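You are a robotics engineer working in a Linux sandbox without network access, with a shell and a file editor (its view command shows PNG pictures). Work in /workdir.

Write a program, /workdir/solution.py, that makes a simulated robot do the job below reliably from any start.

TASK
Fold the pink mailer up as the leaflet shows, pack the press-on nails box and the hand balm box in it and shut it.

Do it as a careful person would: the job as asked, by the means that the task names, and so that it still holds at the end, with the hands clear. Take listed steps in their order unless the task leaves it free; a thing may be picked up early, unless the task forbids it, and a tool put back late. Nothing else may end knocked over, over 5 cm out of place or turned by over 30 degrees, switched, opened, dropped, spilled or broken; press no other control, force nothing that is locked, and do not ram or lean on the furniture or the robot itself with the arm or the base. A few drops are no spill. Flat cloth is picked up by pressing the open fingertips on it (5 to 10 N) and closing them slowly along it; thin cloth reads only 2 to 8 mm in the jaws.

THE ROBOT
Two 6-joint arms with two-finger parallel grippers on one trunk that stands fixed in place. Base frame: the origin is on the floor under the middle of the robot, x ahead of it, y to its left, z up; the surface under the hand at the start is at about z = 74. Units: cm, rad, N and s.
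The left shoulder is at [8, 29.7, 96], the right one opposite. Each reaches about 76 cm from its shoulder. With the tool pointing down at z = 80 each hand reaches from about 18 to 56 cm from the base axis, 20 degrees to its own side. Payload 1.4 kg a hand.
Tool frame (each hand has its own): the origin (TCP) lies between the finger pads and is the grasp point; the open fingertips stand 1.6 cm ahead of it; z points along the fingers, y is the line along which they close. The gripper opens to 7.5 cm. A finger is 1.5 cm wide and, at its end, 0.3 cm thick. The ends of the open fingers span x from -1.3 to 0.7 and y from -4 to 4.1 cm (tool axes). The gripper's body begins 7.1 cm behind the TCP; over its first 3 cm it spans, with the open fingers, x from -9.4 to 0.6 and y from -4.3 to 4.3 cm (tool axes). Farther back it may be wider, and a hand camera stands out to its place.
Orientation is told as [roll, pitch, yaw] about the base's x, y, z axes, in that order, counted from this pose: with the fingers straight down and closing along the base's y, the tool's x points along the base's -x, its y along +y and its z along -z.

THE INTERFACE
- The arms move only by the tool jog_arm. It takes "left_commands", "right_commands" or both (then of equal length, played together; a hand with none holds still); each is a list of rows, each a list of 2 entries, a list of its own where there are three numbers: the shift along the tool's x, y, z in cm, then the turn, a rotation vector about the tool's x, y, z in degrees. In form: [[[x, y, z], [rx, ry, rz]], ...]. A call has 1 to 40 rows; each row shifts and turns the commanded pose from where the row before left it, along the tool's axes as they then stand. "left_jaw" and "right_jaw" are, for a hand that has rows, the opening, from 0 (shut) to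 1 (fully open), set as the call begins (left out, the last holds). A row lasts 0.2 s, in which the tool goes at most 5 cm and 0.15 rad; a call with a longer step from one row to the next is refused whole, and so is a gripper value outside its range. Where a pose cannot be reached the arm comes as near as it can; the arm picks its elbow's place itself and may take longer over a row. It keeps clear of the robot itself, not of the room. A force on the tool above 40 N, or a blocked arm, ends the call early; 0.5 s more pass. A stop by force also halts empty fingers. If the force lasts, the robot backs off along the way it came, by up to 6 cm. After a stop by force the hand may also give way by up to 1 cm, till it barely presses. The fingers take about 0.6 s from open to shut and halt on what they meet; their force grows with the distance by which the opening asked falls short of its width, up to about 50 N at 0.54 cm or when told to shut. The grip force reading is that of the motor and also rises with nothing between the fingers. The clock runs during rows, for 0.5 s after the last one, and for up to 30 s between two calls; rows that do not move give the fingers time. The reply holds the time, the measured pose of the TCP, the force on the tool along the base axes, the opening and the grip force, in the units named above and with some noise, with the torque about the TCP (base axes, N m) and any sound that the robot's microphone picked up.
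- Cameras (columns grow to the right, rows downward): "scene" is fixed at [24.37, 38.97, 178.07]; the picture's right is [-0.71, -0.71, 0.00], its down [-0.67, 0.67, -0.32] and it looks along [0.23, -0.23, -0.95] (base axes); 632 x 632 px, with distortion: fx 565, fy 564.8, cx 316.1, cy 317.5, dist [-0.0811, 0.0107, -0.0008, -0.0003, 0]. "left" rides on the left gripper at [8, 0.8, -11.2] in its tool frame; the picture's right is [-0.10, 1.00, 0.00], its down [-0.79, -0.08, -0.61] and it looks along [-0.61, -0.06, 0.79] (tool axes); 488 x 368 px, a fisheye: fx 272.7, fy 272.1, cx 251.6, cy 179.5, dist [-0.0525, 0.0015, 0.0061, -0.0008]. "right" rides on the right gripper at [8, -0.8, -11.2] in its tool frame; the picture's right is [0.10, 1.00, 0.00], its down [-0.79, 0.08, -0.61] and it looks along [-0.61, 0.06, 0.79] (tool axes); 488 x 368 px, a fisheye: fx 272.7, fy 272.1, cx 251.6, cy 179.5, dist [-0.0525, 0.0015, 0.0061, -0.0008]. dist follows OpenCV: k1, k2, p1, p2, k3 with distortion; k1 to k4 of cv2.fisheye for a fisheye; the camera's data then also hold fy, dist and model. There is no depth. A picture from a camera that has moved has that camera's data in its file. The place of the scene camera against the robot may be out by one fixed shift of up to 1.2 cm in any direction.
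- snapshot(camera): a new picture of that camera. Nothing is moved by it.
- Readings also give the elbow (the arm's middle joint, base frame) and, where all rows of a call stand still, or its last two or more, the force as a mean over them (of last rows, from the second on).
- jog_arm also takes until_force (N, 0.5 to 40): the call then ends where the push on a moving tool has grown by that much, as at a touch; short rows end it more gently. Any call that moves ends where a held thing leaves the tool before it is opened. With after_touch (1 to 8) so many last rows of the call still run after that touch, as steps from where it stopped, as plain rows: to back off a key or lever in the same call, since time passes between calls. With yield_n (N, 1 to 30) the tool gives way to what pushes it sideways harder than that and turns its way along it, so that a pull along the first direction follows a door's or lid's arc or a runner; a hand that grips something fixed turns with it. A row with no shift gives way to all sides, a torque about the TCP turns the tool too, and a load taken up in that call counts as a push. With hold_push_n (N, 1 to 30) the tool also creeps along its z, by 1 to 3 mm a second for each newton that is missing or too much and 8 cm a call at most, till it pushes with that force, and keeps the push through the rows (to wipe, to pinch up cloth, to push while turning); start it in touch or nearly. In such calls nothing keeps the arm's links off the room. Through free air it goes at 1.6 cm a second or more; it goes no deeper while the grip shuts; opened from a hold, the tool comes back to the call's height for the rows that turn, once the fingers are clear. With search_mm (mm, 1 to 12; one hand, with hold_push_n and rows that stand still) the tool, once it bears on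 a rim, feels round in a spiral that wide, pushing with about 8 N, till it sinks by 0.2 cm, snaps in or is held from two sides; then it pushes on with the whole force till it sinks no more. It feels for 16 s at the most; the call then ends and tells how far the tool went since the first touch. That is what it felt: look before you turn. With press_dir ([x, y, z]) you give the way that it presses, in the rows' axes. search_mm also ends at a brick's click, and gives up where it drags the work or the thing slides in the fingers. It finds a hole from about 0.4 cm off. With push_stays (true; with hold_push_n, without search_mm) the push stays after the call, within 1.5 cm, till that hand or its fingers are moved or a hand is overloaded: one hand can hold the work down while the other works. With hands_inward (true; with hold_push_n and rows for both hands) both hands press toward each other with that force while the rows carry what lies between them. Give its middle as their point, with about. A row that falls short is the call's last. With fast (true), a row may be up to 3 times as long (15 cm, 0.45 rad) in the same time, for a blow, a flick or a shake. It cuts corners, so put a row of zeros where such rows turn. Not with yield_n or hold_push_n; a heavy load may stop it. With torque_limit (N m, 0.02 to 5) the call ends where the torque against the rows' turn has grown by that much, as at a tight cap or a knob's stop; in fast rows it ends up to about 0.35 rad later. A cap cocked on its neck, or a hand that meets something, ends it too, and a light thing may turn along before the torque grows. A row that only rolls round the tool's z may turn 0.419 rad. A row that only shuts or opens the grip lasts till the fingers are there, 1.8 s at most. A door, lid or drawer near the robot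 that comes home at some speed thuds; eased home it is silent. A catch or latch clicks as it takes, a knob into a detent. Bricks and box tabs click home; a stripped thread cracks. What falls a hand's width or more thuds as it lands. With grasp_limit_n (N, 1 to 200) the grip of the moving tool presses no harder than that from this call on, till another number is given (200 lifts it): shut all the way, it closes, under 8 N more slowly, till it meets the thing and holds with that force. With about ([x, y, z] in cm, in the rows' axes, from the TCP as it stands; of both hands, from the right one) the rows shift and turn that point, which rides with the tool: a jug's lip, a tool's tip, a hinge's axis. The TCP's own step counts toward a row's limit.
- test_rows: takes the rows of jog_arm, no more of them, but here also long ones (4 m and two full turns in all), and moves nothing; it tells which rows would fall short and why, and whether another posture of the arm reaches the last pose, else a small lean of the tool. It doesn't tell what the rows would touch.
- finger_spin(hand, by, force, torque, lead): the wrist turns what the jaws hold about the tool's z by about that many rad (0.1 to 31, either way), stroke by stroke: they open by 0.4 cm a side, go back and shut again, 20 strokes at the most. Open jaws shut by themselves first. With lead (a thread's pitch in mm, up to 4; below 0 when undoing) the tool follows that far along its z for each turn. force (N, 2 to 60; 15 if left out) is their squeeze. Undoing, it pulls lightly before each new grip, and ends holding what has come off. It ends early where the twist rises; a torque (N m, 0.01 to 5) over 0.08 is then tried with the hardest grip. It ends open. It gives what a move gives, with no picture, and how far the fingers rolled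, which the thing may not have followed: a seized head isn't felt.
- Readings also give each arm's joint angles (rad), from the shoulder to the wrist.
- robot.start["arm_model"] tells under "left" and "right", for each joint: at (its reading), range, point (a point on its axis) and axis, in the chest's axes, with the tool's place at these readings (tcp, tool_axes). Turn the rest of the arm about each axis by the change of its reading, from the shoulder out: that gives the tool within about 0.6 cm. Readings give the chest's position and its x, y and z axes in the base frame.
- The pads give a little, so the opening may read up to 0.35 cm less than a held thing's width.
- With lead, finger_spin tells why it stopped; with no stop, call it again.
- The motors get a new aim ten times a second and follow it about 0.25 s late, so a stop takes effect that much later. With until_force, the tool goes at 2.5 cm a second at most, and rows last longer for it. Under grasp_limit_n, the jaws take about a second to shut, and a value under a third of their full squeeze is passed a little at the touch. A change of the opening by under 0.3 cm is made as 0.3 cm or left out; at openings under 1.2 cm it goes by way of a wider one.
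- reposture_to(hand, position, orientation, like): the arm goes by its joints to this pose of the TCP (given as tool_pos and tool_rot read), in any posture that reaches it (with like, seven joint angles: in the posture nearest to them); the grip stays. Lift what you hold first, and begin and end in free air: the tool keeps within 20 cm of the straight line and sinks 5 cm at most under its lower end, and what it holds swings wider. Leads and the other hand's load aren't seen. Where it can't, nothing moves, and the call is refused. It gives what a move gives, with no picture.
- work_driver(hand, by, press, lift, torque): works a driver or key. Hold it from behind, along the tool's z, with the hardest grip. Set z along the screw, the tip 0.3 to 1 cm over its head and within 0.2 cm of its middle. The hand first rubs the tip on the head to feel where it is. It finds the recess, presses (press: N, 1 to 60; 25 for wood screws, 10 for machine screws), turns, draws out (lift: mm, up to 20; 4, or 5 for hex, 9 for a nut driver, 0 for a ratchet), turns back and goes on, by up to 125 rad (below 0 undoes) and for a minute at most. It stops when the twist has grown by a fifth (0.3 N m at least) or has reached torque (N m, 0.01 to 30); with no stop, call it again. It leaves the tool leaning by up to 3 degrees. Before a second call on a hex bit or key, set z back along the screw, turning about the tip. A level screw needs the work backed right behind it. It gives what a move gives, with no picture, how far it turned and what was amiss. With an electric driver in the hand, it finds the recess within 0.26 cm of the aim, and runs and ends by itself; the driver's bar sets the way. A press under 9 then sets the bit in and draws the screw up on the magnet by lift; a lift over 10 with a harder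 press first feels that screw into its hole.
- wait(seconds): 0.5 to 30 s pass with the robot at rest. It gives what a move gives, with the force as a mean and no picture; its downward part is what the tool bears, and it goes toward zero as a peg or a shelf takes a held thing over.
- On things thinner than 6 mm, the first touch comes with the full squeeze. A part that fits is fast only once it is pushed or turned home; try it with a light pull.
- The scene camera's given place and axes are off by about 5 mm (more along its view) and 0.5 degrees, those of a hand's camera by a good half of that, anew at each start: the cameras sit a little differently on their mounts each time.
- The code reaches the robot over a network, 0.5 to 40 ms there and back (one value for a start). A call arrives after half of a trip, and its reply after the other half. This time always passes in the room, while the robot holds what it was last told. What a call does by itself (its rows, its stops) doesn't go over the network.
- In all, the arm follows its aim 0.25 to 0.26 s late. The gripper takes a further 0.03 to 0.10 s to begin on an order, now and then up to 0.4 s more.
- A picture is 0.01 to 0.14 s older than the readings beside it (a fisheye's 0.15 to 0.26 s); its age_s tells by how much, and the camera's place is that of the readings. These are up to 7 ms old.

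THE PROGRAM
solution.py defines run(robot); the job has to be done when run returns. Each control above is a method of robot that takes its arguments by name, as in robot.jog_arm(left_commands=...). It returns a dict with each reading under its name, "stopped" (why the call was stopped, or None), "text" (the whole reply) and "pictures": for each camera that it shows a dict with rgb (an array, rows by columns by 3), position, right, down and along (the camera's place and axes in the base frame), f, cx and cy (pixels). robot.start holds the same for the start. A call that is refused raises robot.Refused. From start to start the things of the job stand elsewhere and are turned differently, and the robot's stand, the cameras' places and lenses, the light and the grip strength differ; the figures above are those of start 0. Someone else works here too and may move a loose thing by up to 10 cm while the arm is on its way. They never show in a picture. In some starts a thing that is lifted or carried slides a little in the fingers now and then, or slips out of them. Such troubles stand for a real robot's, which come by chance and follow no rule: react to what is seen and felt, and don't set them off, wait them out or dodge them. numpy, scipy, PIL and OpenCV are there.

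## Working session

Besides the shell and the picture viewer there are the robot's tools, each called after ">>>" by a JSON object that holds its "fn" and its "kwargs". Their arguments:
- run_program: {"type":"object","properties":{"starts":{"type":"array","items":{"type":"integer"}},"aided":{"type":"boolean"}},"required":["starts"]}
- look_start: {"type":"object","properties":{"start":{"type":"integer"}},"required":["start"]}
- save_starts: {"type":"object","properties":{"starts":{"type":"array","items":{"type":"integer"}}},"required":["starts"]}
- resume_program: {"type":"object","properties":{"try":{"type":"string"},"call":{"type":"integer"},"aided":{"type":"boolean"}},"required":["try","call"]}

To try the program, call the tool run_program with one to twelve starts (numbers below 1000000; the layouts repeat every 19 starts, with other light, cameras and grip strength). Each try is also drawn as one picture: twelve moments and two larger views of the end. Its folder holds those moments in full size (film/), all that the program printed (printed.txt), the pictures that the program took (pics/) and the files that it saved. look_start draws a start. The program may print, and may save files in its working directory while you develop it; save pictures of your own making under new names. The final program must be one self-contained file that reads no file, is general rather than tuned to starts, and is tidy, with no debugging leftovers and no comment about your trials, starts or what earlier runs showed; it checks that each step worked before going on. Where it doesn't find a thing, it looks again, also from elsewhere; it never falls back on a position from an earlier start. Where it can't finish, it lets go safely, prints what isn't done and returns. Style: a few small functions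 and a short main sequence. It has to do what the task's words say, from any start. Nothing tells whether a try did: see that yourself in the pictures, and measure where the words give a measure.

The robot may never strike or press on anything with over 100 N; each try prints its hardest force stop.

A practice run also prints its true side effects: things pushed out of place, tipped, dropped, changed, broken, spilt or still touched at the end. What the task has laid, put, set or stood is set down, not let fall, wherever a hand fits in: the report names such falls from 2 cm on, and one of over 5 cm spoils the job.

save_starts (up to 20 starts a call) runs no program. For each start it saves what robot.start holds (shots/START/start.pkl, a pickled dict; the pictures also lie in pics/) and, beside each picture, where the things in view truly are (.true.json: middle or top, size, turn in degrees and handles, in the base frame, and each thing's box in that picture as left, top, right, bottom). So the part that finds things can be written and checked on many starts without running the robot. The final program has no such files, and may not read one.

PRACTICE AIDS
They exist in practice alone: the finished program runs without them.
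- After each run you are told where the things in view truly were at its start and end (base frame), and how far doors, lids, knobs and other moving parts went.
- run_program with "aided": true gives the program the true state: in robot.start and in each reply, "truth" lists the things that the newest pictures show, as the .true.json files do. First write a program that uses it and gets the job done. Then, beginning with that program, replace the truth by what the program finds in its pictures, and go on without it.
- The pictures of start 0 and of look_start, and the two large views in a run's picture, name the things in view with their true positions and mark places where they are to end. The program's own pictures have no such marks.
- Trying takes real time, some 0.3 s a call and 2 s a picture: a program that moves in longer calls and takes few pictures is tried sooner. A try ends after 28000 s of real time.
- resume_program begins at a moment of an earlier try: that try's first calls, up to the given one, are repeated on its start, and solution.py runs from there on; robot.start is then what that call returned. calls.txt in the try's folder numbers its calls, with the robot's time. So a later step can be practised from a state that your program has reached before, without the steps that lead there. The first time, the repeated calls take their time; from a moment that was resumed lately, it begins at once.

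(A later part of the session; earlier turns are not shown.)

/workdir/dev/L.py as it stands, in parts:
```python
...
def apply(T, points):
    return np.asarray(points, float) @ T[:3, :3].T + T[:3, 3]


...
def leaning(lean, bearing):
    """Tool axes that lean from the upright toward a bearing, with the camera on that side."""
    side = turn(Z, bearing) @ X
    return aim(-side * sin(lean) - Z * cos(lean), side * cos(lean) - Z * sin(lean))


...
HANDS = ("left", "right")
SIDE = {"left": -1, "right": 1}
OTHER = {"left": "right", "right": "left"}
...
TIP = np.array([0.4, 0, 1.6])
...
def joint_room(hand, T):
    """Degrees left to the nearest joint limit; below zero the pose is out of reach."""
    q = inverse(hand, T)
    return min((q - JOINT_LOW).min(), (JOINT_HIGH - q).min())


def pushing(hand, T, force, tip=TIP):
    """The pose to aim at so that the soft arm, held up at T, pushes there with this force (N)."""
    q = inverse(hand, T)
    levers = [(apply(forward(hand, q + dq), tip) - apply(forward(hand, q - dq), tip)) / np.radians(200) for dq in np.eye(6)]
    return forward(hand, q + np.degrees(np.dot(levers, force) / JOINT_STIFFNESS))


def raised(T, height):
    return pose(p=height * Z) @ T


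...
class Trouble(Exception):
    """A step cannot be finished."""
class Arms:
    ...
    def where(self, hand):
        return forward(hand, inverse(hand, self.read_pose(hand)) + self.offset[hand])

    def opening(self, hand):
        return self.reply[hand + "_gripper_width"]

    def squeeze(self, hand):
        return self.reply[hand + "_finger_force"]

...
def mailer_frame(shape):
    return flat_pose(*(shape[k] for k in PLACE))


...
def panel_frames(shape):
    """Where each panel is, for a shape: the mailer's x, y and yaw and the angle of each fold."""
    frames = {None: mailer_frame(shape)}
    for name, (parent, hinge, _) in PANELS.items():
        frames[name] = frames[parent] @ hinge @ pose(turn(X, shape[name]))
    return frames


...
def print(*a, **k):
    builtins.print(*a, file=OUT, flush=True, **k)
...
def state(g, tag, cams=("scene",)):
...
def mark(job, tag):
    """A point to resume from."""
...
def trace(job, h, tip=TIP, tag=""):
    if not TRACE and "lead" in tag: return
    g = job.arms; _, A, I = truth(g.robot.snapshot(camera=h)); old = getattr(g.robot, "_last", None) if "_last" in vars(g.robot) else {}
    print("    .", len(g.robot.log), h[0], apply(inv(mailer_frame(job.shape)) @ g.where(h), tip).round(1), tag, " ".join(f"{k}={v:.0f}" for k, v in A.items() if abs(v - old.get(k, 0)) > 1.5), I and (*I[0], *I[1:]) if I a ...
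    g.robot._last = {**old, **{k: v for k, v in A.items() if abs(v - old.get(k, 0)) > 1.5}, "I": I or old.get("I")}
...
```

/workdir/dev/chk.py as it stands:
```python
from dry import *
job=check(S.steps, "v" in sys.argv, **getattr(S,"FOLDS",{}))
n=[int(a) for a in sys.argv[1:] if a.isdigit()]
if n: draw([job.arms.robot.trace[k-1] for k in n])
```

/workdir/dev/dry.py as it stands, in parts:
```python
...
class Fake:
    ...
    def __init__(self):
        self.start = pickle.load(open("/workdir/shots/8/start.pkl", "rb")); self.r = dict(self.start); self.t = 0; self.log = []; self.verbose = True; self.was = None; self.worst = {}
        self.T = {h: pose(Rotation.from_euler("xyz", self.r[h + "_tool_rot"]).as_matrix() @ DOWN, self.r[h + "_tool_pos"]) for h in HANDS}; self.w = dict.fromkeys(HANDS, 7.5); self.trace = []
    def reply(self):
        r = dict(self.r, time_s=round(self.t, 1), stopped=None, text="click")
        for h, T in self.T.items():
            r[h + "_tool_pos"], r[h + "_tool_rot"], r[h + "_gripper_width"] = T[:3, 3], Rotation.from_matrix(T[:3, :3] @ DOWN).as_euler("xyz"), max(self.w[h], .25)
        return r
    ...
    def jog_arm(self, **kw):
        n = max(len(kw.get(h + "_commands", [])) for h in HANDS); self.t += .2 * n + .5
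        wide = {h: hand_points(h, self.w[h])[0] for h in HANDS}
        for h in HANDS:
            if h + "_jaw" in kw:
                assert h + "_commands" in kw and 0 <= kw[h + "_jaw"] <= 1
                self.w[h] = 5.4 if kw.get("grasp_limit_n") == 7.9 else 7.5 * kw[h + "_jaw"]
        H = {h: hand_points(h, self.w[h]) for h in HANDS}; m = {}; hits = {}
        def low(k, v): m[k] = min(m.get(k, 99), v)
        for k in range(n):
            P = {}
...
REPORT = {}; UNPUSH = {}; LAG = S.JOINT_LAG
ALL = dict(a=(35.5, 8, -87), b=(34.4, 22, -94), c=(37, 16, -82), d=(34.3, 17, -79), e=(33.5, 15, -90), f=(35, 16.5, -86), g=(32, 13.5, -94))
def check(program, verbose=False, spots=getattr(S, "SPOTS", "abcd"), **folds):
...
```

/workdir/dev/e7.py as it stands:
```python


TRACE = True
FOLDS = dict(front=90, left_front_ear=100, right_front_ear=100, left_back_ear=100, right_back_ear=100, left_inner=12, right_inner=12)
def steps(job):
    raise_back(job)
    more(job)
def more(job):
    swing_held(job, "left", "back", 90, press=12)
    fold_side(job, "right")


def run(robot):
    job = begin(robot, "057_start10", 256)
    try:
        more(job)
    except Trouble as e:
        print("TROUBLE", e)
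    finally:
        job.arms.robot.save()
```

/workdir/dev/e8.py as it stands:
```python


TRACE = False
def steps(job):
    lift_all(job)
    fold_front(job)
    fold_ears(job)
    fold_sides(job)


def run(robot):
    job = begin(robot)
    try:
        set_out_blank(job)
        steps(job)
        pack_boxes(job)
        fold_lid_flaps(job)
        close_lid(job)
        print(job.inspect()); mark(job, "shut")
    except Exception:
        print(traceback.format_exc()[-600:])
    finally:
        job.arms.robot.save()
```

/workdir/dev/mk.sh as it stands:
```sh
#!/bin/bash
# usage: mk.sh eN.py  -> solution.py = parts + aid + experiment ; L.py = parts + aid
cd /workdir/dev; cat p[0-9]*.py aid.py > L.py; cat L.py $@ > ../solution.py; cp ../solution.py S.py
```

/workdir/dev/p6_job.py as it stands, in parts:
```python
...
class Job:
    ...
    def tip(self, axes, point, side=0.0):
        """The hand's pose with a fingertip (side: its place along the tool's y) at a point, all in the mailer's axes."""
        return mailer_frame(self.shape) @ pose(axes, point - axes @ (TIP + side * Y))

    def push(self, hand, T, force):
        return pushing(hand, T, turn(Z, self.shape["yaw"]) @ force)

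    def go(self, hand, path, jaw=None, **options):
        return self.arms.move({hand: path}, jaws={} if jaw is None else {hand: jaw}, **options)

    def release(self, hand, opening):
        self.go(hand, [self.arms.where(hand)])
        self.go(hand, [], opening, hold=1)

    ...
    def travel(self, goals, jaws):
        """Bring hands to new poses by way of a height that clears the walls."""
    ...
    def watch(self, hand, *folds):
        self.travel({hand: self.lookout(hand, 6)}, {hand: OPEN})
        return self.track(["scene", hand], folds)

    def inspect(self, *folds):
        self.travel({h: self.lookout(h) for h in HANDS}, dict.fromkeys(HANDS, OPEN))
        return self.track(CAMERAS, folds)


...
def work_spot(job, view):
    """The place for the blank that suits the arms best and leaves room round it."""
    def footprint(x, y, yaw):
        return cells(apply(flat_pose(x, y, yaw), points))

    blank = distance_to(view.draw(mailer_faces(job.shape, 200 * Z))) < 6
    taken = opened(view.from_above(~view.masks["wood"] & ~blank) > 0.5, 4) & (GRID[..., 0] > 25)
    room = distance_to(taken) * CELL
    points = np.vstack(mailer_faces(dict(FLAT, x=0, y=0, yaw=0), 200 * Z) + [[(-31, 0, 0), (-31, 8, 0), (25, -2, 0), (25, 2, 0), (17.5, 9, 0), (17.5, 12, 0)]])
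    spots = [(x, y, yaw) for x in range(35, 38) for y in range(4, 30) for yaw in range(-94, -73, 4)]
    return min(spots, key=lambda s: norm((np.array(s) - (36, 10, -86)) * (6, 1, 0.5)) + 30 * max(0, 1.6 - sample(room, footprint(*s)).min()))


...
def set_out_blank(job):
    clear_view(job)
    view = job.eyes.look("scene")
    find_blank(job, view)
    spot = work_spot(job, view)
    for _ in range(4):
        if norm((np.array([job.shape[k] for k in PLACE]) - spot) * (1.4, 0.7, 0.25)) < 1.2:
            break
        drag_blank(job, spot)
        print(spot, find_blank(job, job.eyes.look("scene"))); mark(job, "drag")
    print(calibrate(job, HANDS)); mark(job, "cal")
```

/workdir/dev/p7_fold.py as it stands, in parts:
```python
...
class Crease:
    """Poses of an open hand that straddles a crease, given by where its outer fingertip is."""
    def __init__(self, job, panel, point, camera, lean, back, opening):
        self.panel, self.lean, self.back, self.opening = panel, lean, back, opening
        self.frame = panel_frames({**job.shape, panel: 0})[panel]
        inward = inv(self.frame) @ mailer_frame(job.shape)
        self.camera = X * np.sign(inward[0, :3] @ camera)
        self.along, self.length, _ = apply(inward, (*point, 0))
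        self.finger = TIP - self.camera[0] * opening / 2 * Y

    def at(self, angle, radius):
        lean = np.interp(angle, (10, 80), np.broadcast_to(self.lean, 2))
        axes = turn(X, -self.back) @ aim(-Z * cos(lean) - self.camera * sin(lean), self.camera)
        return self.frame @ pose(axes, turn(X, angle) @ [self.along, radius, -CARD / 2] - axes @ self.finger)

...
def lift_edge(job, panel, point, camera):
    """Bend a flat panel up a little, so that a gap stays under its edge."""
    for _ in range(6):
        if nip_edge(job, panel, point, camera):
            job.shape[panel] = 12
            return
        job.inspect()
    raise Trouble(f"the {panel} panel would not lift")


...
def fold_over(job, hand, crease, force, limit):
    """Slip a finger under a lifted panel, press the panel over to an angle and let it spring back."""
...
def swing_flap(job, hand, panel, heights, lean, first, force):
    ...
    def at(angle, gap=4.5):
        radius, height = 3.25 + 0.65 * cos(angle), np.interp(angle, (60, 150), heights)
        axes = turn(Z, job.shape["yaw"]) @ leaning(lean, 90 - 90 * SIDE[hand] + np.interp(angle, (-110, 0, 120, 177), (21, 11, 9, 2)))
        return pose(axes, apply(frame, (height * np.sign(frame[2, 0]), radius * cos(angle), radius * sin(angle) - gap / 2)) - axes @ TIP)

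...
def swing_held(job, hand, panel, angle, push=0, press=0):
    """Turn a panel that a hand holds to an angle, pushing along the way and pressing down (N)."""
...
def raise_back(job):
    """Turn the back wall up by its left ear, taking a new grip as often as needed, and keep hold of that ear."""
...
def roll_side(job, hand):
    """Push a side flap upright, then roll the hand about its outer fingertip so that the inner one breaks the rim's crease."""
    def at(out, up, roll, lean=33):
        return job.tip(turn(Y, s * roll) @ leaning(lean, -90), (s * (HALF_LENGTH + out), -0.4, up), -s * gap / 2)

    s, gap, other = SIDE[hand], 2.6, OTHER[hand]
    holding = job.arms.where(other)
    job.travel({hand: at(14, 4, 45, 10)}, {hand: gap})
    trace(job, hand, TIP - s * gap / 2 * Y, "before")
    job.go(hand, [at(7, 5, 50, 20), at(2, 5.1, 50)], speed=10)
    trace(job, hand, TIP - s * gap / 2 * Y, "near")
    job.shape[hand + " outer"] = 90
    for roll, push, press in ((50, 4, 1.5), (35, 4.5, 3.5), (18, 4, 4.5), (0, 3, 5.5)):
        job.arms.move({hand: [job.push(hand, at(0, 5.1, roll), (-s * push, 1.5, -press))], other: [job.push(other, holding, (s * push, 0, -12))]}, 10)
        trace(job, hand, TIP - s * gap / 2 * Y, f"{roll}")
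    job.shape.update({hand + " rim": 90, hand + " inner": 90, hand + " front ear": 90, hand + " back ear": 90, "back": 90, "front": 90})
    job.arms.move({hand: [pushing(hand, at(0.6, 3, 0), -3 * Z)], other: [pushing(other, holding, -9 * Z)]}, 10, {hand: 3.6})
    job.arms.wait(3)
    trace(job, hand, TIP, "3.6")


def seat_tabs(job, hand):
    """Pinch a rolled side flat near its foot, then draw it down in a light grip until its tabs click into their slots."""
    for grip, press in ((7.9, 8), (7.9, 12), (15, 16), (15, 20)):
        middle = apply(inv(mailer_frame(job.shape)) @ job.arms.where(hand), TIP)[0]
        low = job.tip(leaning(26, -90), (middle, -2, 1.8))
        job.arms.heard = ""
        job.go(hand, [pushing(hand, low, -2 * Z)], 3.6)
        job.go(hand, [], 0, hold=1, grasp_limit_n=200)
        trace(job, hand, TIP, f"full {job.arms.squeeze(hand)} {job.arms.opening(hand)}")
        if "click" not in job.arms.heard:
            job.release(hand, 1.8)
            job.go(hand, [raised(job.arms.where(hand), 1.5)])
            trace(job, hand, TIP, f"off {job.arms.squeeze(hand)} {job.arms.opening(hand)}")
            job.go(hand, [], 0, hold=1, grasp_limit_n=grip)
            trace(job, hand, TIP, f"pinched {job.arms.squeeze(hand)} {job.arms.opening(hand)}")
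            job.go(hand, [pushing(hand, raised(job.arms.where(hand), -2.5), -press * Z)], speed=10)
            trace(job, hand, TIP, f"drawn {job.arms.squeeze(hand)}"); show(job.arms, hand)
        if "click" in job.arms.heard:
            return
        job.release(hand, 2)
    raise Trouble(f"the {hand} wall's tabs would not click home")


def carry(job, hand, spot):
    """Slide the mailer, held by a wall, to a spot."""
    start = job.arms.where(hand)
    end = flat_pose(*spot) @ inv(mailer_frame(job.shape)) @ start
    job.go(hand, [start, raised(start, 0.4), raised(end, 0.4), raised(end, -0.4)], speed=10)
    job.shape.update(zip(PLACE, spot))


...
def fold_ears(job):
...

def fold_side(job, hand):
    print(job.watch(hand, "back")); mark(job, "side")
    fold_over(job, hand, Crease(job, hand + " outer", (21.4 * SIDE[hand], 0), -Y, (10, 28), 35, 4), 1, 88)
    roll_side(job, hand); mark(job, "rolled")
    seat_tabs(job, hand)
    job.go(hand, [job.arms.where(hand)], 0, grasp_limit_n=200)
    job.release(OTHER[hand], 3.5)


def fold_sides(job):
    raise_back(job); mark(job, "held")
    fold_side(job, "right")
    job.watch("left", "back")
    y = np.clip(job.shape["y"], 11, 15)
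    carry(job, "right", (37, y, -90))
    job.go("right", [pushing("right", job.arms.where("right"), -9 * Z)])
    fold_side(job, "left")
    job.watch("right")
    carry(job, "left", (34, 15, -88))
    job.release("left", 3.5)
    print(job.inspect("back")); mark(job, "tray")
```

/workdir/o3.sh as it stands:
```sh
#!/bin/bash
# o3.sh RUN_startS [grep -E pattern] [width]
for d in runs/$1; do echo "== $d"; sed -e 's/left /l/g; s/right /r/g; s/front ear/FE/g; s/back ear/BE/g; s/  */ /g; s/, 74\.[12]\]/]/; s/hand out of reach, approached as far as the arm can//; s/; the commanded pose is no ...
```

View /workdir/v/a.png

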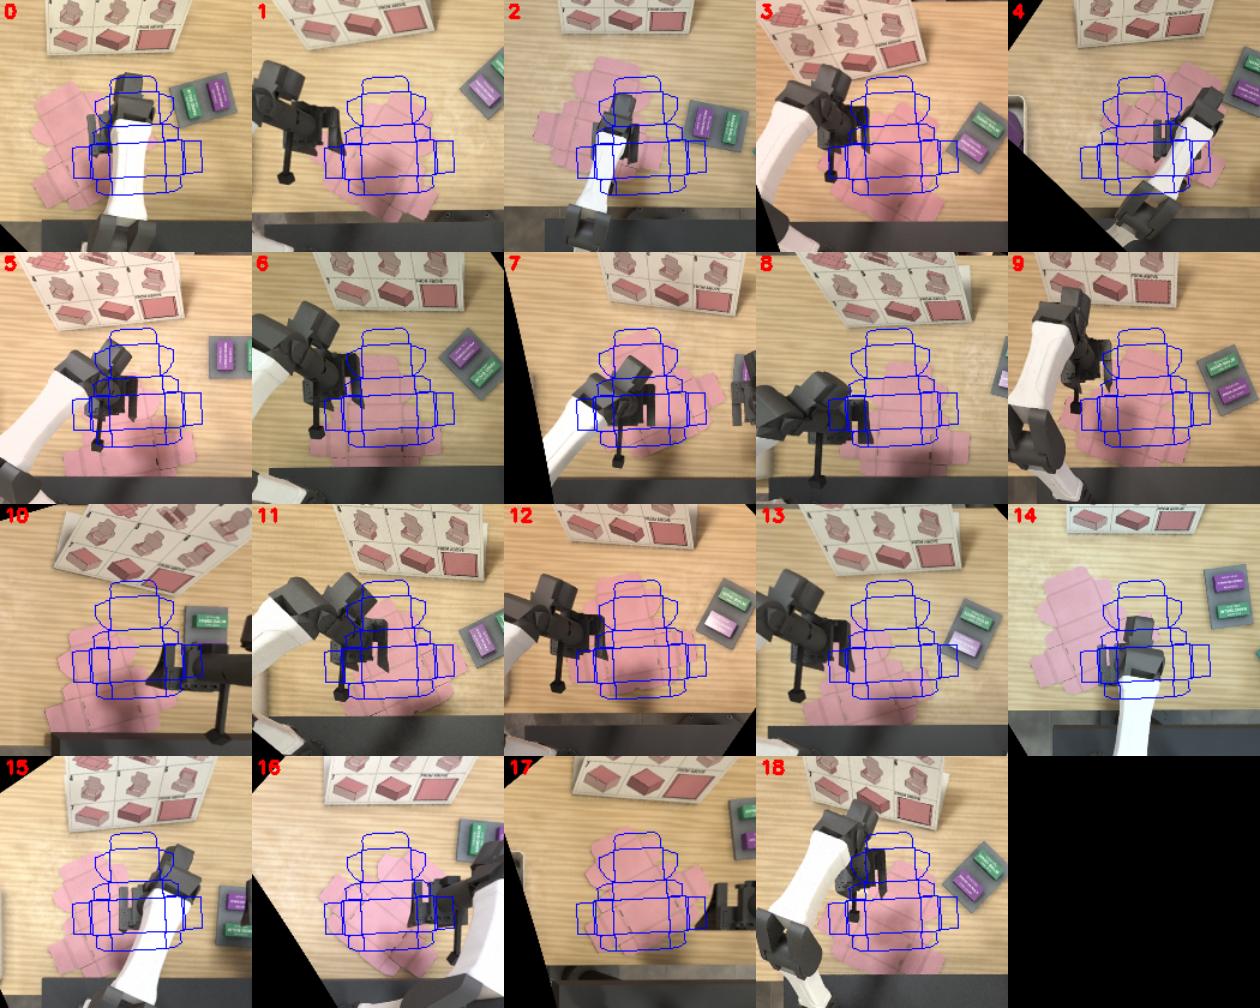

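```bash
cd /workdir/dev && python3 - <<'EOF'
s=open('p7_fold.py').read()
s=s.replace("(-s * push, 1.5, -press))], other: [job.push(other, holding, (s * push, 0, -12))]}","(-s * push, 0, -press))], other: [job.push(other, holding, (s * push, 0, -6))]}")
s=s.replace("other: [pushing(other, holding, -9 * Z)]}","other: [pushing(other, holding, -6 * Z)]}")
s=s.replace("35, 4), 1, 88)","35, 4), 1, 94)")
s=s.replace("np.interp(angle, (-110, 0, 120, 177), (21, 11, 9, 2))","np.interp(angle, (120, 177), (9, 2))")
a=s.index("def fold_side(")
s=s[:a]+'''def hold_ears(job, hand):
    """Pinch both ears of one side, which keeps the back wall up and the mailer from turning."""
    grip = job.tip(leaning(33, -90), (8.6 * SIDE[hand], 0.1, 0.9))
    job.travel({hand: raised(grip, 6.5)}, {hand: 4.5})
    job.go(hand, [raised(grip, 1), grip], speed=10)
    job.go(hand, [], 0, hold=3, grasp_limit_n=200)
    state(job.arms, f"ears {job.arms.opening(hand)}", (hand,))
    job.release(OTHER[hand], 3.5)


def fold_side(job, hand):
    other = OTHER[hand]
    job.watch(hand)
    carry(job, other, (37, job.shape["y"], -88))
    job.go(other, [pushing(other, job.arms.where(other), -8 * Z)])
    print(job.watch(hand)); mark(job, "side")
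    fold_over(job, hand, Crease(job, hand + " outer", (21.4 * SIDE[hand], 0), -Y, (10, 28), 35, 4), 1, 94)
    roll_side(job, hand); mark(job, "rolled")
    seat_tabs(job, hand)
    job.go(hand, [job.arms.where(hand)], 0, grasp_limit_n=200)
    job.release(other, 3.5)


def fold_sides(job):
    hold_ears(job, "right")
    for hand in HANDS:
        fold_side(job, hand)
    job.watch("left")
    carry(job, "right", (34, 15, -88))
    job.release("right", 3.5)
    print(job.inspect("back")); mark(job, "tray")
'''
open('p7_fold.py','w').write(s)
s=open('p6_job.py').read()
s=s.replace("for x in range(35, 38) for y in range(4, 30) for yaw in range(-94, -73, 4)]","for x in range(35, 38) for y in range(4, 30) for yaw in range(-93, -80, 3)]").replace("(36, 10, -86)) * (6, 1, 0.5)","(37, 11, -87)) * (6, 1, 1)").replace("* (1.4, 0.7, 0.25)","* (1.2, 0.6, 0.35)").replace("for _ in range(4):\n        if norm((np","for _ in range(6):\n        if norm((np")
open('p6_job.py','w').write(s)
s=open('e8.py').read()
open('e8.py','w').write(s.replace("    fold_sides(job)","    raise_back(job); mark(job, 'held')\n    fold_sides(job)"))
s=open('e7.py').read()
s=s.replace('''    swing_held(job, "left", "back", 90, press=12)
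    fold_side(job, "right")''','    fold_sides(job)').replace("TRACE = True","TRACE = False")
open('e7.py','w').write(s)
s=open('dry.py').read()
s=s.replace("a=(35.5, 8, -87), b=(34.4, 22, -94), c=(37, 16, -82), d=(34.3, 17, -79)","a=(37.5, 9, -89), b=(35, 23, -92), c=(38, 16, -83), d=(35.5, 11, -82)")
open('dry.py','w').write(s)
EOF
./mk.sh e8.py; timeout 550 python3 chk.py | grep -v 'rim:fing=0.3d[0-9]*$'; ./mk.sh e7.py
```

```text
#261 fold_front:4>inspect:1>travel:6(1) hands=1.6a
#284 fold_ears:3>swing_flap:8>travel:7(1) lJ6=1.5b plate=1.6d
#286 fold_ears:3>swing_flap:8>travel:8(1) lJ6=1.5b
#288 fold_ears:3>swing_flap:9(1) lJ6=6.3b
#290 swing_flap:10>sweep:5(1) lJ6=0.6b
#306 fold_ears:3>swing_flap:16(1) lJ6=6.0b
#317 fold_ears:5>inspect:1>travel:7(1) lJ6=10.5b
#343 swing_flap:10>sweep:5(2) R>right front ear:fing=0.9d0
#481 fold_ears:8>fold_over:9(2) hands=1.9b
#549 raise_back:18>swing_held:4(1) L>lid:body=0.1d10 L>tuck:body=-0.0a10
#632 fold_side:3>carry:4(1) R>lid:fing=2.9b4 R>right wing:fing=2.3b4 R>lid:body=3.7b4 R>right wing:body=2.1b4
#681 fold_side:7>roll_side:9(1) L>left inner:body=-0.2d6
#684 fold_side:7>roll_side:13(1) L>left inner:fing=2.8d1
#767 fold_side:7>roll_side:9(2) R>right inner:body=-0.2d6
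#807 fold_sides:5>carry:4(1) R>right rim:fing=0.3d1 R>front:fing=2.7a6
time 311
```

```bash
cd /workdir/dev && python3 - <<'EOF'
s=open('p7_fold.py').read()
s=s.replace("np.interp(angle, (120, 177), (9, 2))","np.interp(angle, (100, 177), (twist, 2))")
s=s.replace('''    frame = panel_frames({**job.shape, panel: 0})[panel]
    job.travel({hand: at(first)''','''    frame, twist = panel_frames({**job.shape, panel: 0})[panel], 6
    while twist < 21 and joint_room(hand, at(first)) < 16:
        twist += 3
    job.travel({hand: at(first)''')
open('p7_fold.py','w').write(s)
EOF
cat > e6.py <<'EOF'


FOLDS = dict(front=90, left_front_ear=-38, right_front_ear=-38, left_back_ear=15, right_back_ear=15, left_inner=12, right_inner=12)
def steps(job):
    fold_ears(job)
EOF
./mk.sh e6.py; timeout 550 python3 chk.py | grep -v 'rim:fing=0.3d[0-9]*$'; ./mk.sh e7.py
```

```text
#16 fold_ears:3>swing_flap:10>travel:7(1) lJ6=7.3b plate=1.3d
#18 fold_ears:3>swing_flap:10>travel:8(1) lJ6=7.3b
#20 fold_ears:3>swing_flap:11(1) plate=0.7d
#22 swing_flap:12>sweep:5(1) lJ6=6.8b L>left front ear:fing=0.9d0 plate=1.7d
#75 swing_flap:12>sweep:5(2) R>right front ear:fing=0.9d0
#213 fold_ears:8>fold_over:9(2) hands=1.9b
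time 102
```

>>> {"fn": "resume_program", "kwargs": {"try": "057_start10", "call": 256, "aided": true}}

```text
start 10: the program ran to its end; ended at 386 s after 99 calls; force stops 0; side effects: order box is still touched; order box right front ear is still touched; order box right back ear is still touched; order box left inner is still touched; picture: runs/058_start10/film.png
truly, at the start (base frame, cm): pink mailer middle [23.1, 21.4, 74.1], turned -75.0 degrees; press-on nails box middle [42.0, -9.3, 75.6], turned -92.0 degrees; pink mailer inside top [23.5, 21.5, 74.3], turned -75.0 degrees; hand balm box middle [51.3, -9.6, 75.6], turned -92.0 degrees; pink mailer back wall middle [31.3, 23.7, 74.1], turned to -0.0 degrees (shut 90.0, open 0.0); pink mailer lid middle [39.4, 25.9, 74.1], turned to -0.0 degrees (shut 90.0, open 0.0); pink mailer right back ear middle [34.2, 12.5, 74.1], turned to 0.0 degrees (shut 90.0, open 0.0); pink mailer right lid wing middle [42.2, 15.9, 74.1], turned to 0.0 degrees (shut 90.0, open 0.0); pink mailer right outer wall middle [26.3, 9.6, 74.1], turned to -0.0 degrees (shut 90.0, open 0.0); pink mailer left back ear middle [28.2, 34.7, 74.1], turned to 0.0 degrees (shut 90.0, open 0.0); guest towel middle [23.6, -39.0, 76.1], its own corners [[19.2, -34.2, 74.3], [25.2, -40.5, 74.6], [31.5, -49.0, 74.6], [28.8, -28.4, 74.5]], 35% lying open; pink mailer left lid wing middle [36.8, 35.9, 74.1], turned to 0.0 degrees (shut 90.0, open 0.0); pink mailer tuck flap middle [47.2, 28.0, 74.1], turned to -0.0 degrees (shut 90.0, open 0.0); pink mailer right wall top middle [27.2, 6.5, 74.1], turned to 0.0 degrees (shut 90.0, open 0.0); pink mailer left outer wall middle [19.8, 33.2, 74.1], turned to -0.0 degrees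 (shut 90.0, open 0.0); pink mailer front wall middle [14.9, 19.1, 74.1], turned to 0.0 degrees (shut 90.0, open 0.0)
truly, at the end (base frame, cm): pink mailer middle [37.0, 20.8, 74.1], turned -86.0 degrees; press-on nails box middle [42.0, -9.3, 75.6], turned -92.0 degrees; hand balm box middle [51.3, -9.6, 75.6], turned -92.0 degrees; pink mailer left front ear middle [33.2, 29.5, 76.9], turned to 89.9 degrees (shut 90.0, open 0.0); pink mailer right front ear middle [34.5, 11.6, 76.9], turned to 91.8 degrees (shut 90.0, open 0.0); pink mailer right back ear middle [40.7, 12.1, 76.9], turned to 91.6 degrees (shut 90.0, open 0.0); pink mailer left inner wall middle [36.4, 28.8, 77.4], turned to 95.3 degrees (shut 90.0, open 0.0); pink mailer left outer wall middle [36.3, 30.1, 77.1], turned to 88.8 degrees (shut 90.0, open 0.0); pink mailer right outer wall middle [37.9, 8.5, 74.2], turned to 0.7 degrees (shut 90.0, open 0.0); pink mailer left wall top middle [36.3, 29.8, 80.1], turned to 70.5 degrees (shut 90.0, open 0.0); pink mailer right wall top middle [38.1, 5.3, 74.2], turned to 1.5 degrees (shut 90.0, open 0.0); pink mailer front wall middle [31.4, 20.3, 77.0], turned to 90.3 degrees (shut 90.0, open 0.0); pink mailer right inner wall middle [38.4, 2.3, 75.1], turned to 15.1 degrees (shut 90.0, open 0.0); pink mailer back wall middle [42.6, 21.2, 77.1], turned to 91.0 degrees (shut 90.0, open 0.0); pink mailer right lid wing middle [43.3, 10.9, 85.5], turned to 0.2 degrees (shut 90.0, open 0.0); pink mailer left lid wing middle [41.8, 31.5, 85.5], turned to 0.0 degrees (shut 90.0, open 0.0)
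truly, parts that move: pink mailer back wall turns from 90 (shut) to 0 (open) degrees: -0 at the start, -0 to 91 on the way, 91 at the end; pink mailer lid turns from 90 (shut) to 0 (open) degrees: -0 at the start, -1.4 to 0.4 on the way, -1.4 at the end; pink mailer right back ear turns from 90 (shut) to 0 (open) degrees: 0 at the start, 0 to 172 on the way, 91.6 at the end; pink mailer right lid wing turns from 90 (shut) to 0 (open) degrees: 0 at the start, 0 to 0.2 on the way, 0.2 at the end; pink mailer right outer wall turns from 90 (shut) to 0 (open) degrees: -0 at the start, -0.2 to 0.8 on the way, 0.7 at the end; pink mailer left back ear turns from 90 (shut) to 0 (open) degrees: 0 at the start, 0 to 172 on the way, 89.9 at the end; pink mailer left lid wing turns from 90 (shut) to 0 (open) degrees: 0 at the start, 0 to 0.1 on the way, 0 at the end; pink mailer tuck flap turns from 90 (shut) to 0 (open) degrees: -0 at the start, -0 to -0 on the way, 0 at the end
```

```bash
cd /workdir; ./o3.sh '058*'
```

```text
== runs/058_start10
## 261 t=306.0 ears 0.21 ([35.9, 21.7], -85.0, 0) B=91 Rt=2 Ri=15 Li=12 RF=89 LF=100 RB=89 LB=90
0.7174721189591078
@@ 274 t=316.7 side | est 36.6 21.8 -87.4 RB=98 B=87 | true ([36.7, 21.8], -86.0, 0) F=90 B=91 Rt=2 Ri=15 Li=12 RF=90 RB=90 lid=-1
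 . 287 l [-23.3 -0.4 3.9] before RF=90 RB=90 Li=14 Ri=15 F=90 B=91 Lo=40 (36.7, 21.7, 74.2, -86.0, 0)
 . 289 l [-11.7 -0.1 5.2] near Lt=2 Lo=84 LF=100 LB=90 
 . 291 l [-9.9 -0.1 5.1] 50 Lt=14 RF=92 RB=92 Li=21 Lo=91 LF=102 LB=102 (37.0, 21.3, 74.2, -87.0, 0)
 . 293 l [-9.9 -0.1 5.4] 35 Lt=28 Li=24 LF=107 LB=107 (37.0, 21.1, 74.2, -87.0, 0)
 . 295 l [-9.2 -0. 5.7] 18 Lt=64 (37.0, 21.1, 74.1, -87.0, 0)
 . 297 l [-8.3 -0.2 5.3] 0 Lt=87 Li=26 
 . 300 l [-7.9 -0.5 3. ] 3.6 Lt=98 LF=91 Lo=89 Li=52 LB=91 
@@ 300 t=345.0 rolled | est 36.6 21.8 -87.4 Li=90 | true ([37.0, 21.1], -87.0, 0) F=90 Ro=1 Lo=89 Rt=2 Lt=98 Ri=15 Li=52 RF=92 LF=91 RB=92 LB=91
 . 303 l [-7.8 -1.4 2.1] full 56.0 0.84 Li=111 Lt=69 (37.0, 21.0, 74.1, -86.0, 0)
 . 307 l [-7.5 -1.4 3.8] off 1.4 1.82 Lt=73 Li=88 LB=89 (37.0, 21.0, 74.2, -86.0, 0)
 . 309 l [-7.5 -1.4 3.8] pinched 7.8 1.29 Li=96 
 . 311 l [-7.6 -1.2 1.5] drawn 9.6 Li=103 Lt=70 (37.0, 21.0, 74.1, -86.0, 0)
 311 l goal [31.6 29.3 75.5] err [ 3.05 -0.04 1.59] dq [ 0.2 -1.8 -1.6 -2.8 0.5 0.1] F [-0.2, 1.3, 14.2] w 1.44
 . 316 l [-7.6 -2. 1.7] full 56.2 0.84 Li=112 Lt=68 (37.0, 20.8, 74.1, -86.0, 0)
 . 320 l [-7.3 -2.1 3.2] off 1.7 1.65 Lt=74 Li=94 (37.0, 20.8, 74.2, -86.0, 0)
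 . 322 l [-7.4 -2.1 3.2] pinched 6.4 1.44 Li=96 
!! call 323 None [('l', "row 4 (row 4: the arm would meet the robot's body; short by 1.1 cm and 0.035 rad)")]
 . 325 l [-7.6 -1.9 1.2] drawn 41.2 Li=111 Lt=69 (37.0, 20.8, 74.1, -86.0, 0)
 325 l goal [33.9 29.3 76.8] err [0. 0. 0.] dq [0. 0. 0. 0. 0. 0.] F [0.2, 1.3, 3.3] w 0.91
 . 330 l [-7.6 -2.4 1.5] full 55.9 0.84 (37.0, 20.8, 74.2, -86.0, 0)
 . 334 l [-7.3 -2.7 2.9] off 0.8 1.85 Li=94 Lt=71 (37.0, 20.8, 74.1, -86.0, 0)
 . 336 l [-7.4 -2.7 3. ] pinched 9.6 1.26 Li=102 (37.0, 20.8, 74.2, -86.0, 0)
!! call 337 None [('l', "row 3 (row 3: the arm would meet the robot's body; short by 1.7 cm and 0.052 rad)")]
 . 339 l [-7.5 -2.7 2.8] drawn 12.6 Li=106 Lt=69 (37.0, 20.8, 74.1, -86.0, 0)
 339 l goal [33.2 29.2 78.4] err [0. 0. 0.] dq [0. 0. 0. 0. 0. 0.] F [-1.6, 0.8, 3.7] w 1.12
 . 344 l [-7.5 -2.6 1.5] full 55.8 0.84 Li=112 (37.0, 20.7, 74.1, -86.0, 0)
 . 348 l [-7.3 -2.7 2.9] off 0.8 1.78 Li=94 Lt=73 (37.0, 20.8, 74.1, -86.0, 0)
 . 350 l [-7.4 -2.7 2.9] pinched 9.4 1.23 Li=104 Lt=70 (37.0, 20.8, 74.2, -86.0, 0)
!! call 351 None [('l', "row 2 (row 2: the arm would meet the robot's body; short by 0.4 cm and 0.017 rad)")]
 . 353 l [-7.5 -2.6 2.7] drawn 11.4 Li=107 (37.0, 20.8, 74.1, -86.0, 0)
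 353 l goal [33.3 29.1 78.4] err [0. 0. 0.] dq [0. 0. 0. 0. 0. 0.] F [-0.3, 0.6, 1.0] w 1.12
TROUBLE the lwall's tabs would not click home
```

```bash
cd /workdir; ./o3.sh '057_start7' 'full|off|pinched|drawn|SOUND' 100; ./o3.sh '044*' 'full|off|pinched|drawn|SOUND' 100; ./o3.sh '040*' . 130 | tail -14;  ./o3.sh '043*' 'full|off|pinched|drawn|SOUND|light' 100 | head
```

```text
== runs/057_start7
 . 300 r [ 8.1 -1.4 2.2] full 53.5 0.84 Ri=110 Rt=70 (36.3, 9.7, 74.1, -81.0, 0)
 . 304 r [ 8. -1.4 3.4] off 0.6 1.79 Rt=75 Ri=90 RF=89 (36.2, 9.6, 74.2, -81.0, 1)
 . 306 r [ 8.1 -1.4 3.5] pinched 10.6 1.37 Ri=95 (36.2, 9.6, 74.2, -81.0, 0)
 . 308 r [ 8.2 -1.3 1.9] drawn 10.6 Ri=99 Rt=73 (36.2, 9.7, 74.1, -81.0, 0)
 . 313 r [ 8.1 -2.1 1.6] full 54.0 0.84 Ri=110 Rt=70 (36.3, 9.8, 74.1, -80.0, 0)
 . 317 r [ 7.7 -2.3 3.1] off 0.0 1.85 
 . 319 r [ 7.9 -2.3 3.1] pinched 4.5 1.26 Ri=104 Ro=90 (36.3, 9.8, 74.2, -81.0, 0)
 SOUND at call 320 heard: click, click
 . 321 r [ 8.1 -3.1 0.4] drawn 20.5 Ri=99 Rt=81 (36.3, 9.8, 74.1, -81.0, 0)
 . 362 l [-8.1 -1.4 2. ] full 54.1 0.87 Li=106 Lt=74 F=88 (36.9, 10.7, 74.1, -90.0, 0)
 . 366 l [-8.2 -1. 3.9] off 0.1 1.85 Lt=78 Li=101 
 . 368 l [-8.3 -1. 3.8] pinched 12.5 0.92 (36.9, 10.7, 74.2, -90.0, 0)
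 SOUND at call 369 heard: click, click
 . 370 l [-8.4 -1.2 3.1] drawn 31.9 Lt=81 Li=99 Lo=90 (36.9, 10.7, 74.1, -90.0, 0)
== runs/044_start0
 . 271 r [ 7.2 -1. 2.6] full 49.9 0.88 Ri=106 Ro=90 LB=95 Rt=75 RF=90 LF=100 B=88 Li=18 F=89 (34.2, 
 . 275 r [ 7.4 -0.4 4.3] off 0.1 1.76 Rt=79 Ri=100 (34.2, 18.1, 74.1, -83.0, 0)
 SOUND at call 276 heard: click, click
 . 277 r [ 7.7 -0.4 4.3] pinched 17.4 0.92 Rt=81 (34.2, 18.1, 74.2, -83.0, 0)
 . 279 r [ 7.6 -0.6 3.9] drawn 18.1 
 . 320 l [-8.1 -1.7 1.8] full 50.5 0.84 Ri=99 Li=109 Lt=71 F=87 (37.8, 14.4, 74.1, -90.0, 0)
 . 324 l [-8. -1.5 3.5] off 0.1 1.84 Lt=70 
 . 326 l [-8.1 -1.5 3.6] pinched 9.0 0.96 Lo=90 (37.8, 14.4, 74.2, -90.0, 0)
 SOUND at call 327 heard: click, click
 . 328 l [-8.1 -1.5 1. ] drawn 8.4 Li=98 Lt=83 (37.8, 14.4, 74.1, -90.0, 0)
 . 288 r [ 8.4 -1.6 4.2] released Ri=107 (35.0, 17.5, 74.2, -79.0, 0)
 . 291 r [ 8.4 -1.6 4.4] pinched (35.0, 17.5, 74.1, -79.0, 0)
 291 r goal [33.9 8.2 79.8] err [0.18 0.17 0.21] dq [-0.1 -0.2 0. -0.4 -0.1 0.2] F [-0.2, 0.0, 0.8] w 0.88
26.8
 . 293 r [ 8.5 -2. 4. ] 18 N 4.2 
 293 r goal [30.2 3.7 74. ] err [3.43 4.54 5.58] dq [ 0.1 -5.7 -3.2 -4. 1.1 0.1] F [-1.1, 0.0, 19.4] w 0.88
 . 295 r [ 8.4 -1.9 3.9] 18 N 3 Rt=73 
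 295 r goal [30.1 3.6 72.9] err [3.57 4.75 6.65] dq [ 0.1 -6.8 -4. -2.3 1.2 0.1] F [-3.0, -1.9, 23.1] w 0.88
 SOUND at call 296 heard: click, click
 . 297 r [ 8.6 -2.2 3.3] 18 N 1.5 Rt=82 Ri=99 
 297 r goal [30.1 3.5 71.5] err [3.45 4.64 7.49] dq [ 0.1 -7.9 -4.3 -0.1 1.1 0.1] F [-2.7, -0.7, 28.2] w 0.9
 . 300 r [ 8.4 -1.7 4.3] released (35.0, 17.5, 74.2, -79.0, 0)
## 304 t=350.0 off ([35.0, 17.5], -79.0, 0) F=88 B=87 Ro=90 Rt=81 Ri=98 Li=18 RF=90 LF=100 LB=89
## 310 t=355.6 let go ([35.1, 17.4], -79.0, 0) B=87 Ro=90 Rt=81 Ri=98 Li=18 RF=90 LF=100 LB=89
== runs/043_start0
 . 271 r [ 7.2 -0.3 5. ] full 44.6 1.26 Rt=98 LB=95 Ro=90 Ri=61 RB=93 RF=93 LF=100 Rw=-2 B=89 (34.1,
 . 274 r [ 7.3 -0. 5.2] off 3.6 1.64 Ri=49 RB=90 RF=90 (34.3, 18.1, 74.2, -83.0, 0)
 . 276 r [ 7.4 -0. 5.2] pinched 7.1 1.38 Ri=57 
 . 278 r [ 7.4 -0. 4.4] drawn 11.4 Rt=99 Ri=58 
 . 283 r [ 7.2 -0.5 5. ] full 50.0 1.28 Rt=89 Ri=73 (34.2, 18.0, 74.2, -83.0, 0)
 . 286 r [ 7.3 -0.1 5.2] off 3.0 1.64 Rt=91 Ri=58 (34.3, 18.0, 74.2, -82.0, 0)
 . 288 r [ 7.4 -0.1 5.2] pinched 4.2 1.52 Rt=93 
 . 290 r [ 7.4 -0.3 4.2] drawn 10.6 Rt=99 Ri=59 
 . 295 r [ 7.3 -0.6 4.8] full 46.0 1.4 Rt=94 Ri=66 (34.3, 17.9, 74.2, -83.0, 0)
```

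```bash
cd /workdir/dev && python3 - <<'EOF'
s=open('p7_fold.py').read()
a=s.index("def seat_tabs"); b=s.index("def carry")
s=s[:a]+'''def seat_tabs(job, hand):
    """Pinch a rolled side flat near its foot, ease the grip and draw it down until its tabs click into their slots."""
    for grip, press in ((10, 20), (14, 26), (7.9, 16), (18, 28)):
        middle = apply(inv(mailer_frame(job.shape)) @ job.arms.where(hand), TIP)[0]
        low = job.tip(leaning(22, -90), (middle, -1.4, 2))
        job.arms.heard = ""
        job.go(hand, [pushing(hand, low, -2 * Z)], 3.6)
        job.go(hand, [], 0, hold=2, grasp_limit_n=200)
        trace(job, hand, TIP, f"full {job.arms.squeeze(hand)} {job.arms.opening(hand)}")
        job.go(hand, [job.arms.where(hand)], 0, hold=1, grasp_limit_n=grip)
        trace(job, hand, TIP, f"pinched {job.arms.squeeze(hand)} {job.arms.opening(hand)}")
        start = job.arms.where(hand)
        for share in (0.5, 0.75, 1):
            if "click" not in job.arms.heard:
                job.go(hand, [pushing(hand, start, -press * share * Z)], speed=8)
                trace(job, hand, TIP, f"drawn {job.arms.squeeze(hand)} {job.arms.opening(hand)} {job.arms.reply[hand + '_ft_force']}")
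        if "click" in job.arms.heard:
            return
        job.release(hand, 2)
    raise Trouble(f"the {hand} wall's tabs would not click home")


'''+s[b:]
s=s.replace('(37, job.shape["y"], -88)','(38.5, job.shape["y"], -88)')
open('p7_fold.py','w').write(s)
s=open('e7.py').read()
s=s.replace('''    fold_sides(job)''','''    fold_sides(job)
def rest(job):
    seat_tabs(job, "left")
    job.go("left", [job.arms.where("left")], 0, grasp_limit_n=200)
    job.release("right", 3.5)
    fold_side(job, "right")
    job.watch("left")
    carry(job, "right", (34, 15, -88))
    job.release("right", 3.5)
    print(job.inspect("back")); mark(job, "tray")''').replace('"057_start10", 256','"058_start10", 300').replace("        more(job)","        rest(job)")
open('e7.py','w').write(s)
EOF
sed -i 's/stopped=None, text="click")/stopped=None, text="click" if self.clicks > 2 else "")/; s/self.t = 0; self.log/self.t = 0; self.clicks = 0; self.log/' dry.py
python3 - <<'EOF'
s=open('dry.py').read()
s=s.replace("        wide = {h:","        self.clicks = (self.clicks + 1) if kw.get('grasp_limit_n') is None and self.clicks >= 0 else 0 if kw.get('grasp_limit_n') in (10, 12, 14) else -1\n        if 'left_jaw' in kw and kw['left_jaw'] > 0 or 'right_jaw' in kw and kw['right_jaw'] > 0: self.clicks = -1\n        wide = {h:")
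open('dry.py','w').write(s)
EOF
./mk.sh e7.py; timeout 550 python3 chk.py | grep -v 'rim:fing=0.3d[0-9]*$'
```

```text
#54 raise_back:18>swing_held:4(1) L>lid:body=0.1d10 L>tuck:body=-0.0a10
#137 fold_side:3>carry:4(1) R>lid:fing=2.8b5 R>right wing:fing=2.4b4 R>lid:body=3.4b5 R>right wing:body=2.2b5 R>back:fing=1.4b5
#186 fold_side:7>roll_side:9(1) L>left inner:body=-0.2d6
#189 fold_side:7>roll_side:13(1) L>left inner:fing=2.8d1
#284 fold_side:7>roll_side:9(2) R>right inner:body=-0.2d6
#302 fold_side:8>seat_tabs:7(2) R>right rim:fing=0.3d2 R>right back ear:fing=-0.2d2
#304 fold_side:8>seat_tabs:9(2) R>right rim:fing=0.3d1 R>right back ear:fing=-0.2d1
#307 fold_side:8>seat_tabs:14(2) R>right rim:fing=0.3d0 R>right back ear:fing=-0.2d0
#314 fold_sides:3>fold_side:9(2) R>right rim:fing=0.3d0 R>right back ear:fing=-0.2d0
#337 fold_sides:5>carry:4(1) R>right rim:fing=0.3d2 R>right back ear:fing=-0.2d0
#338 fold_sides:6>release:1(1) R>right rim:fing=0.3d0 R>right back ear:fing=-0.2d0
time 137
```

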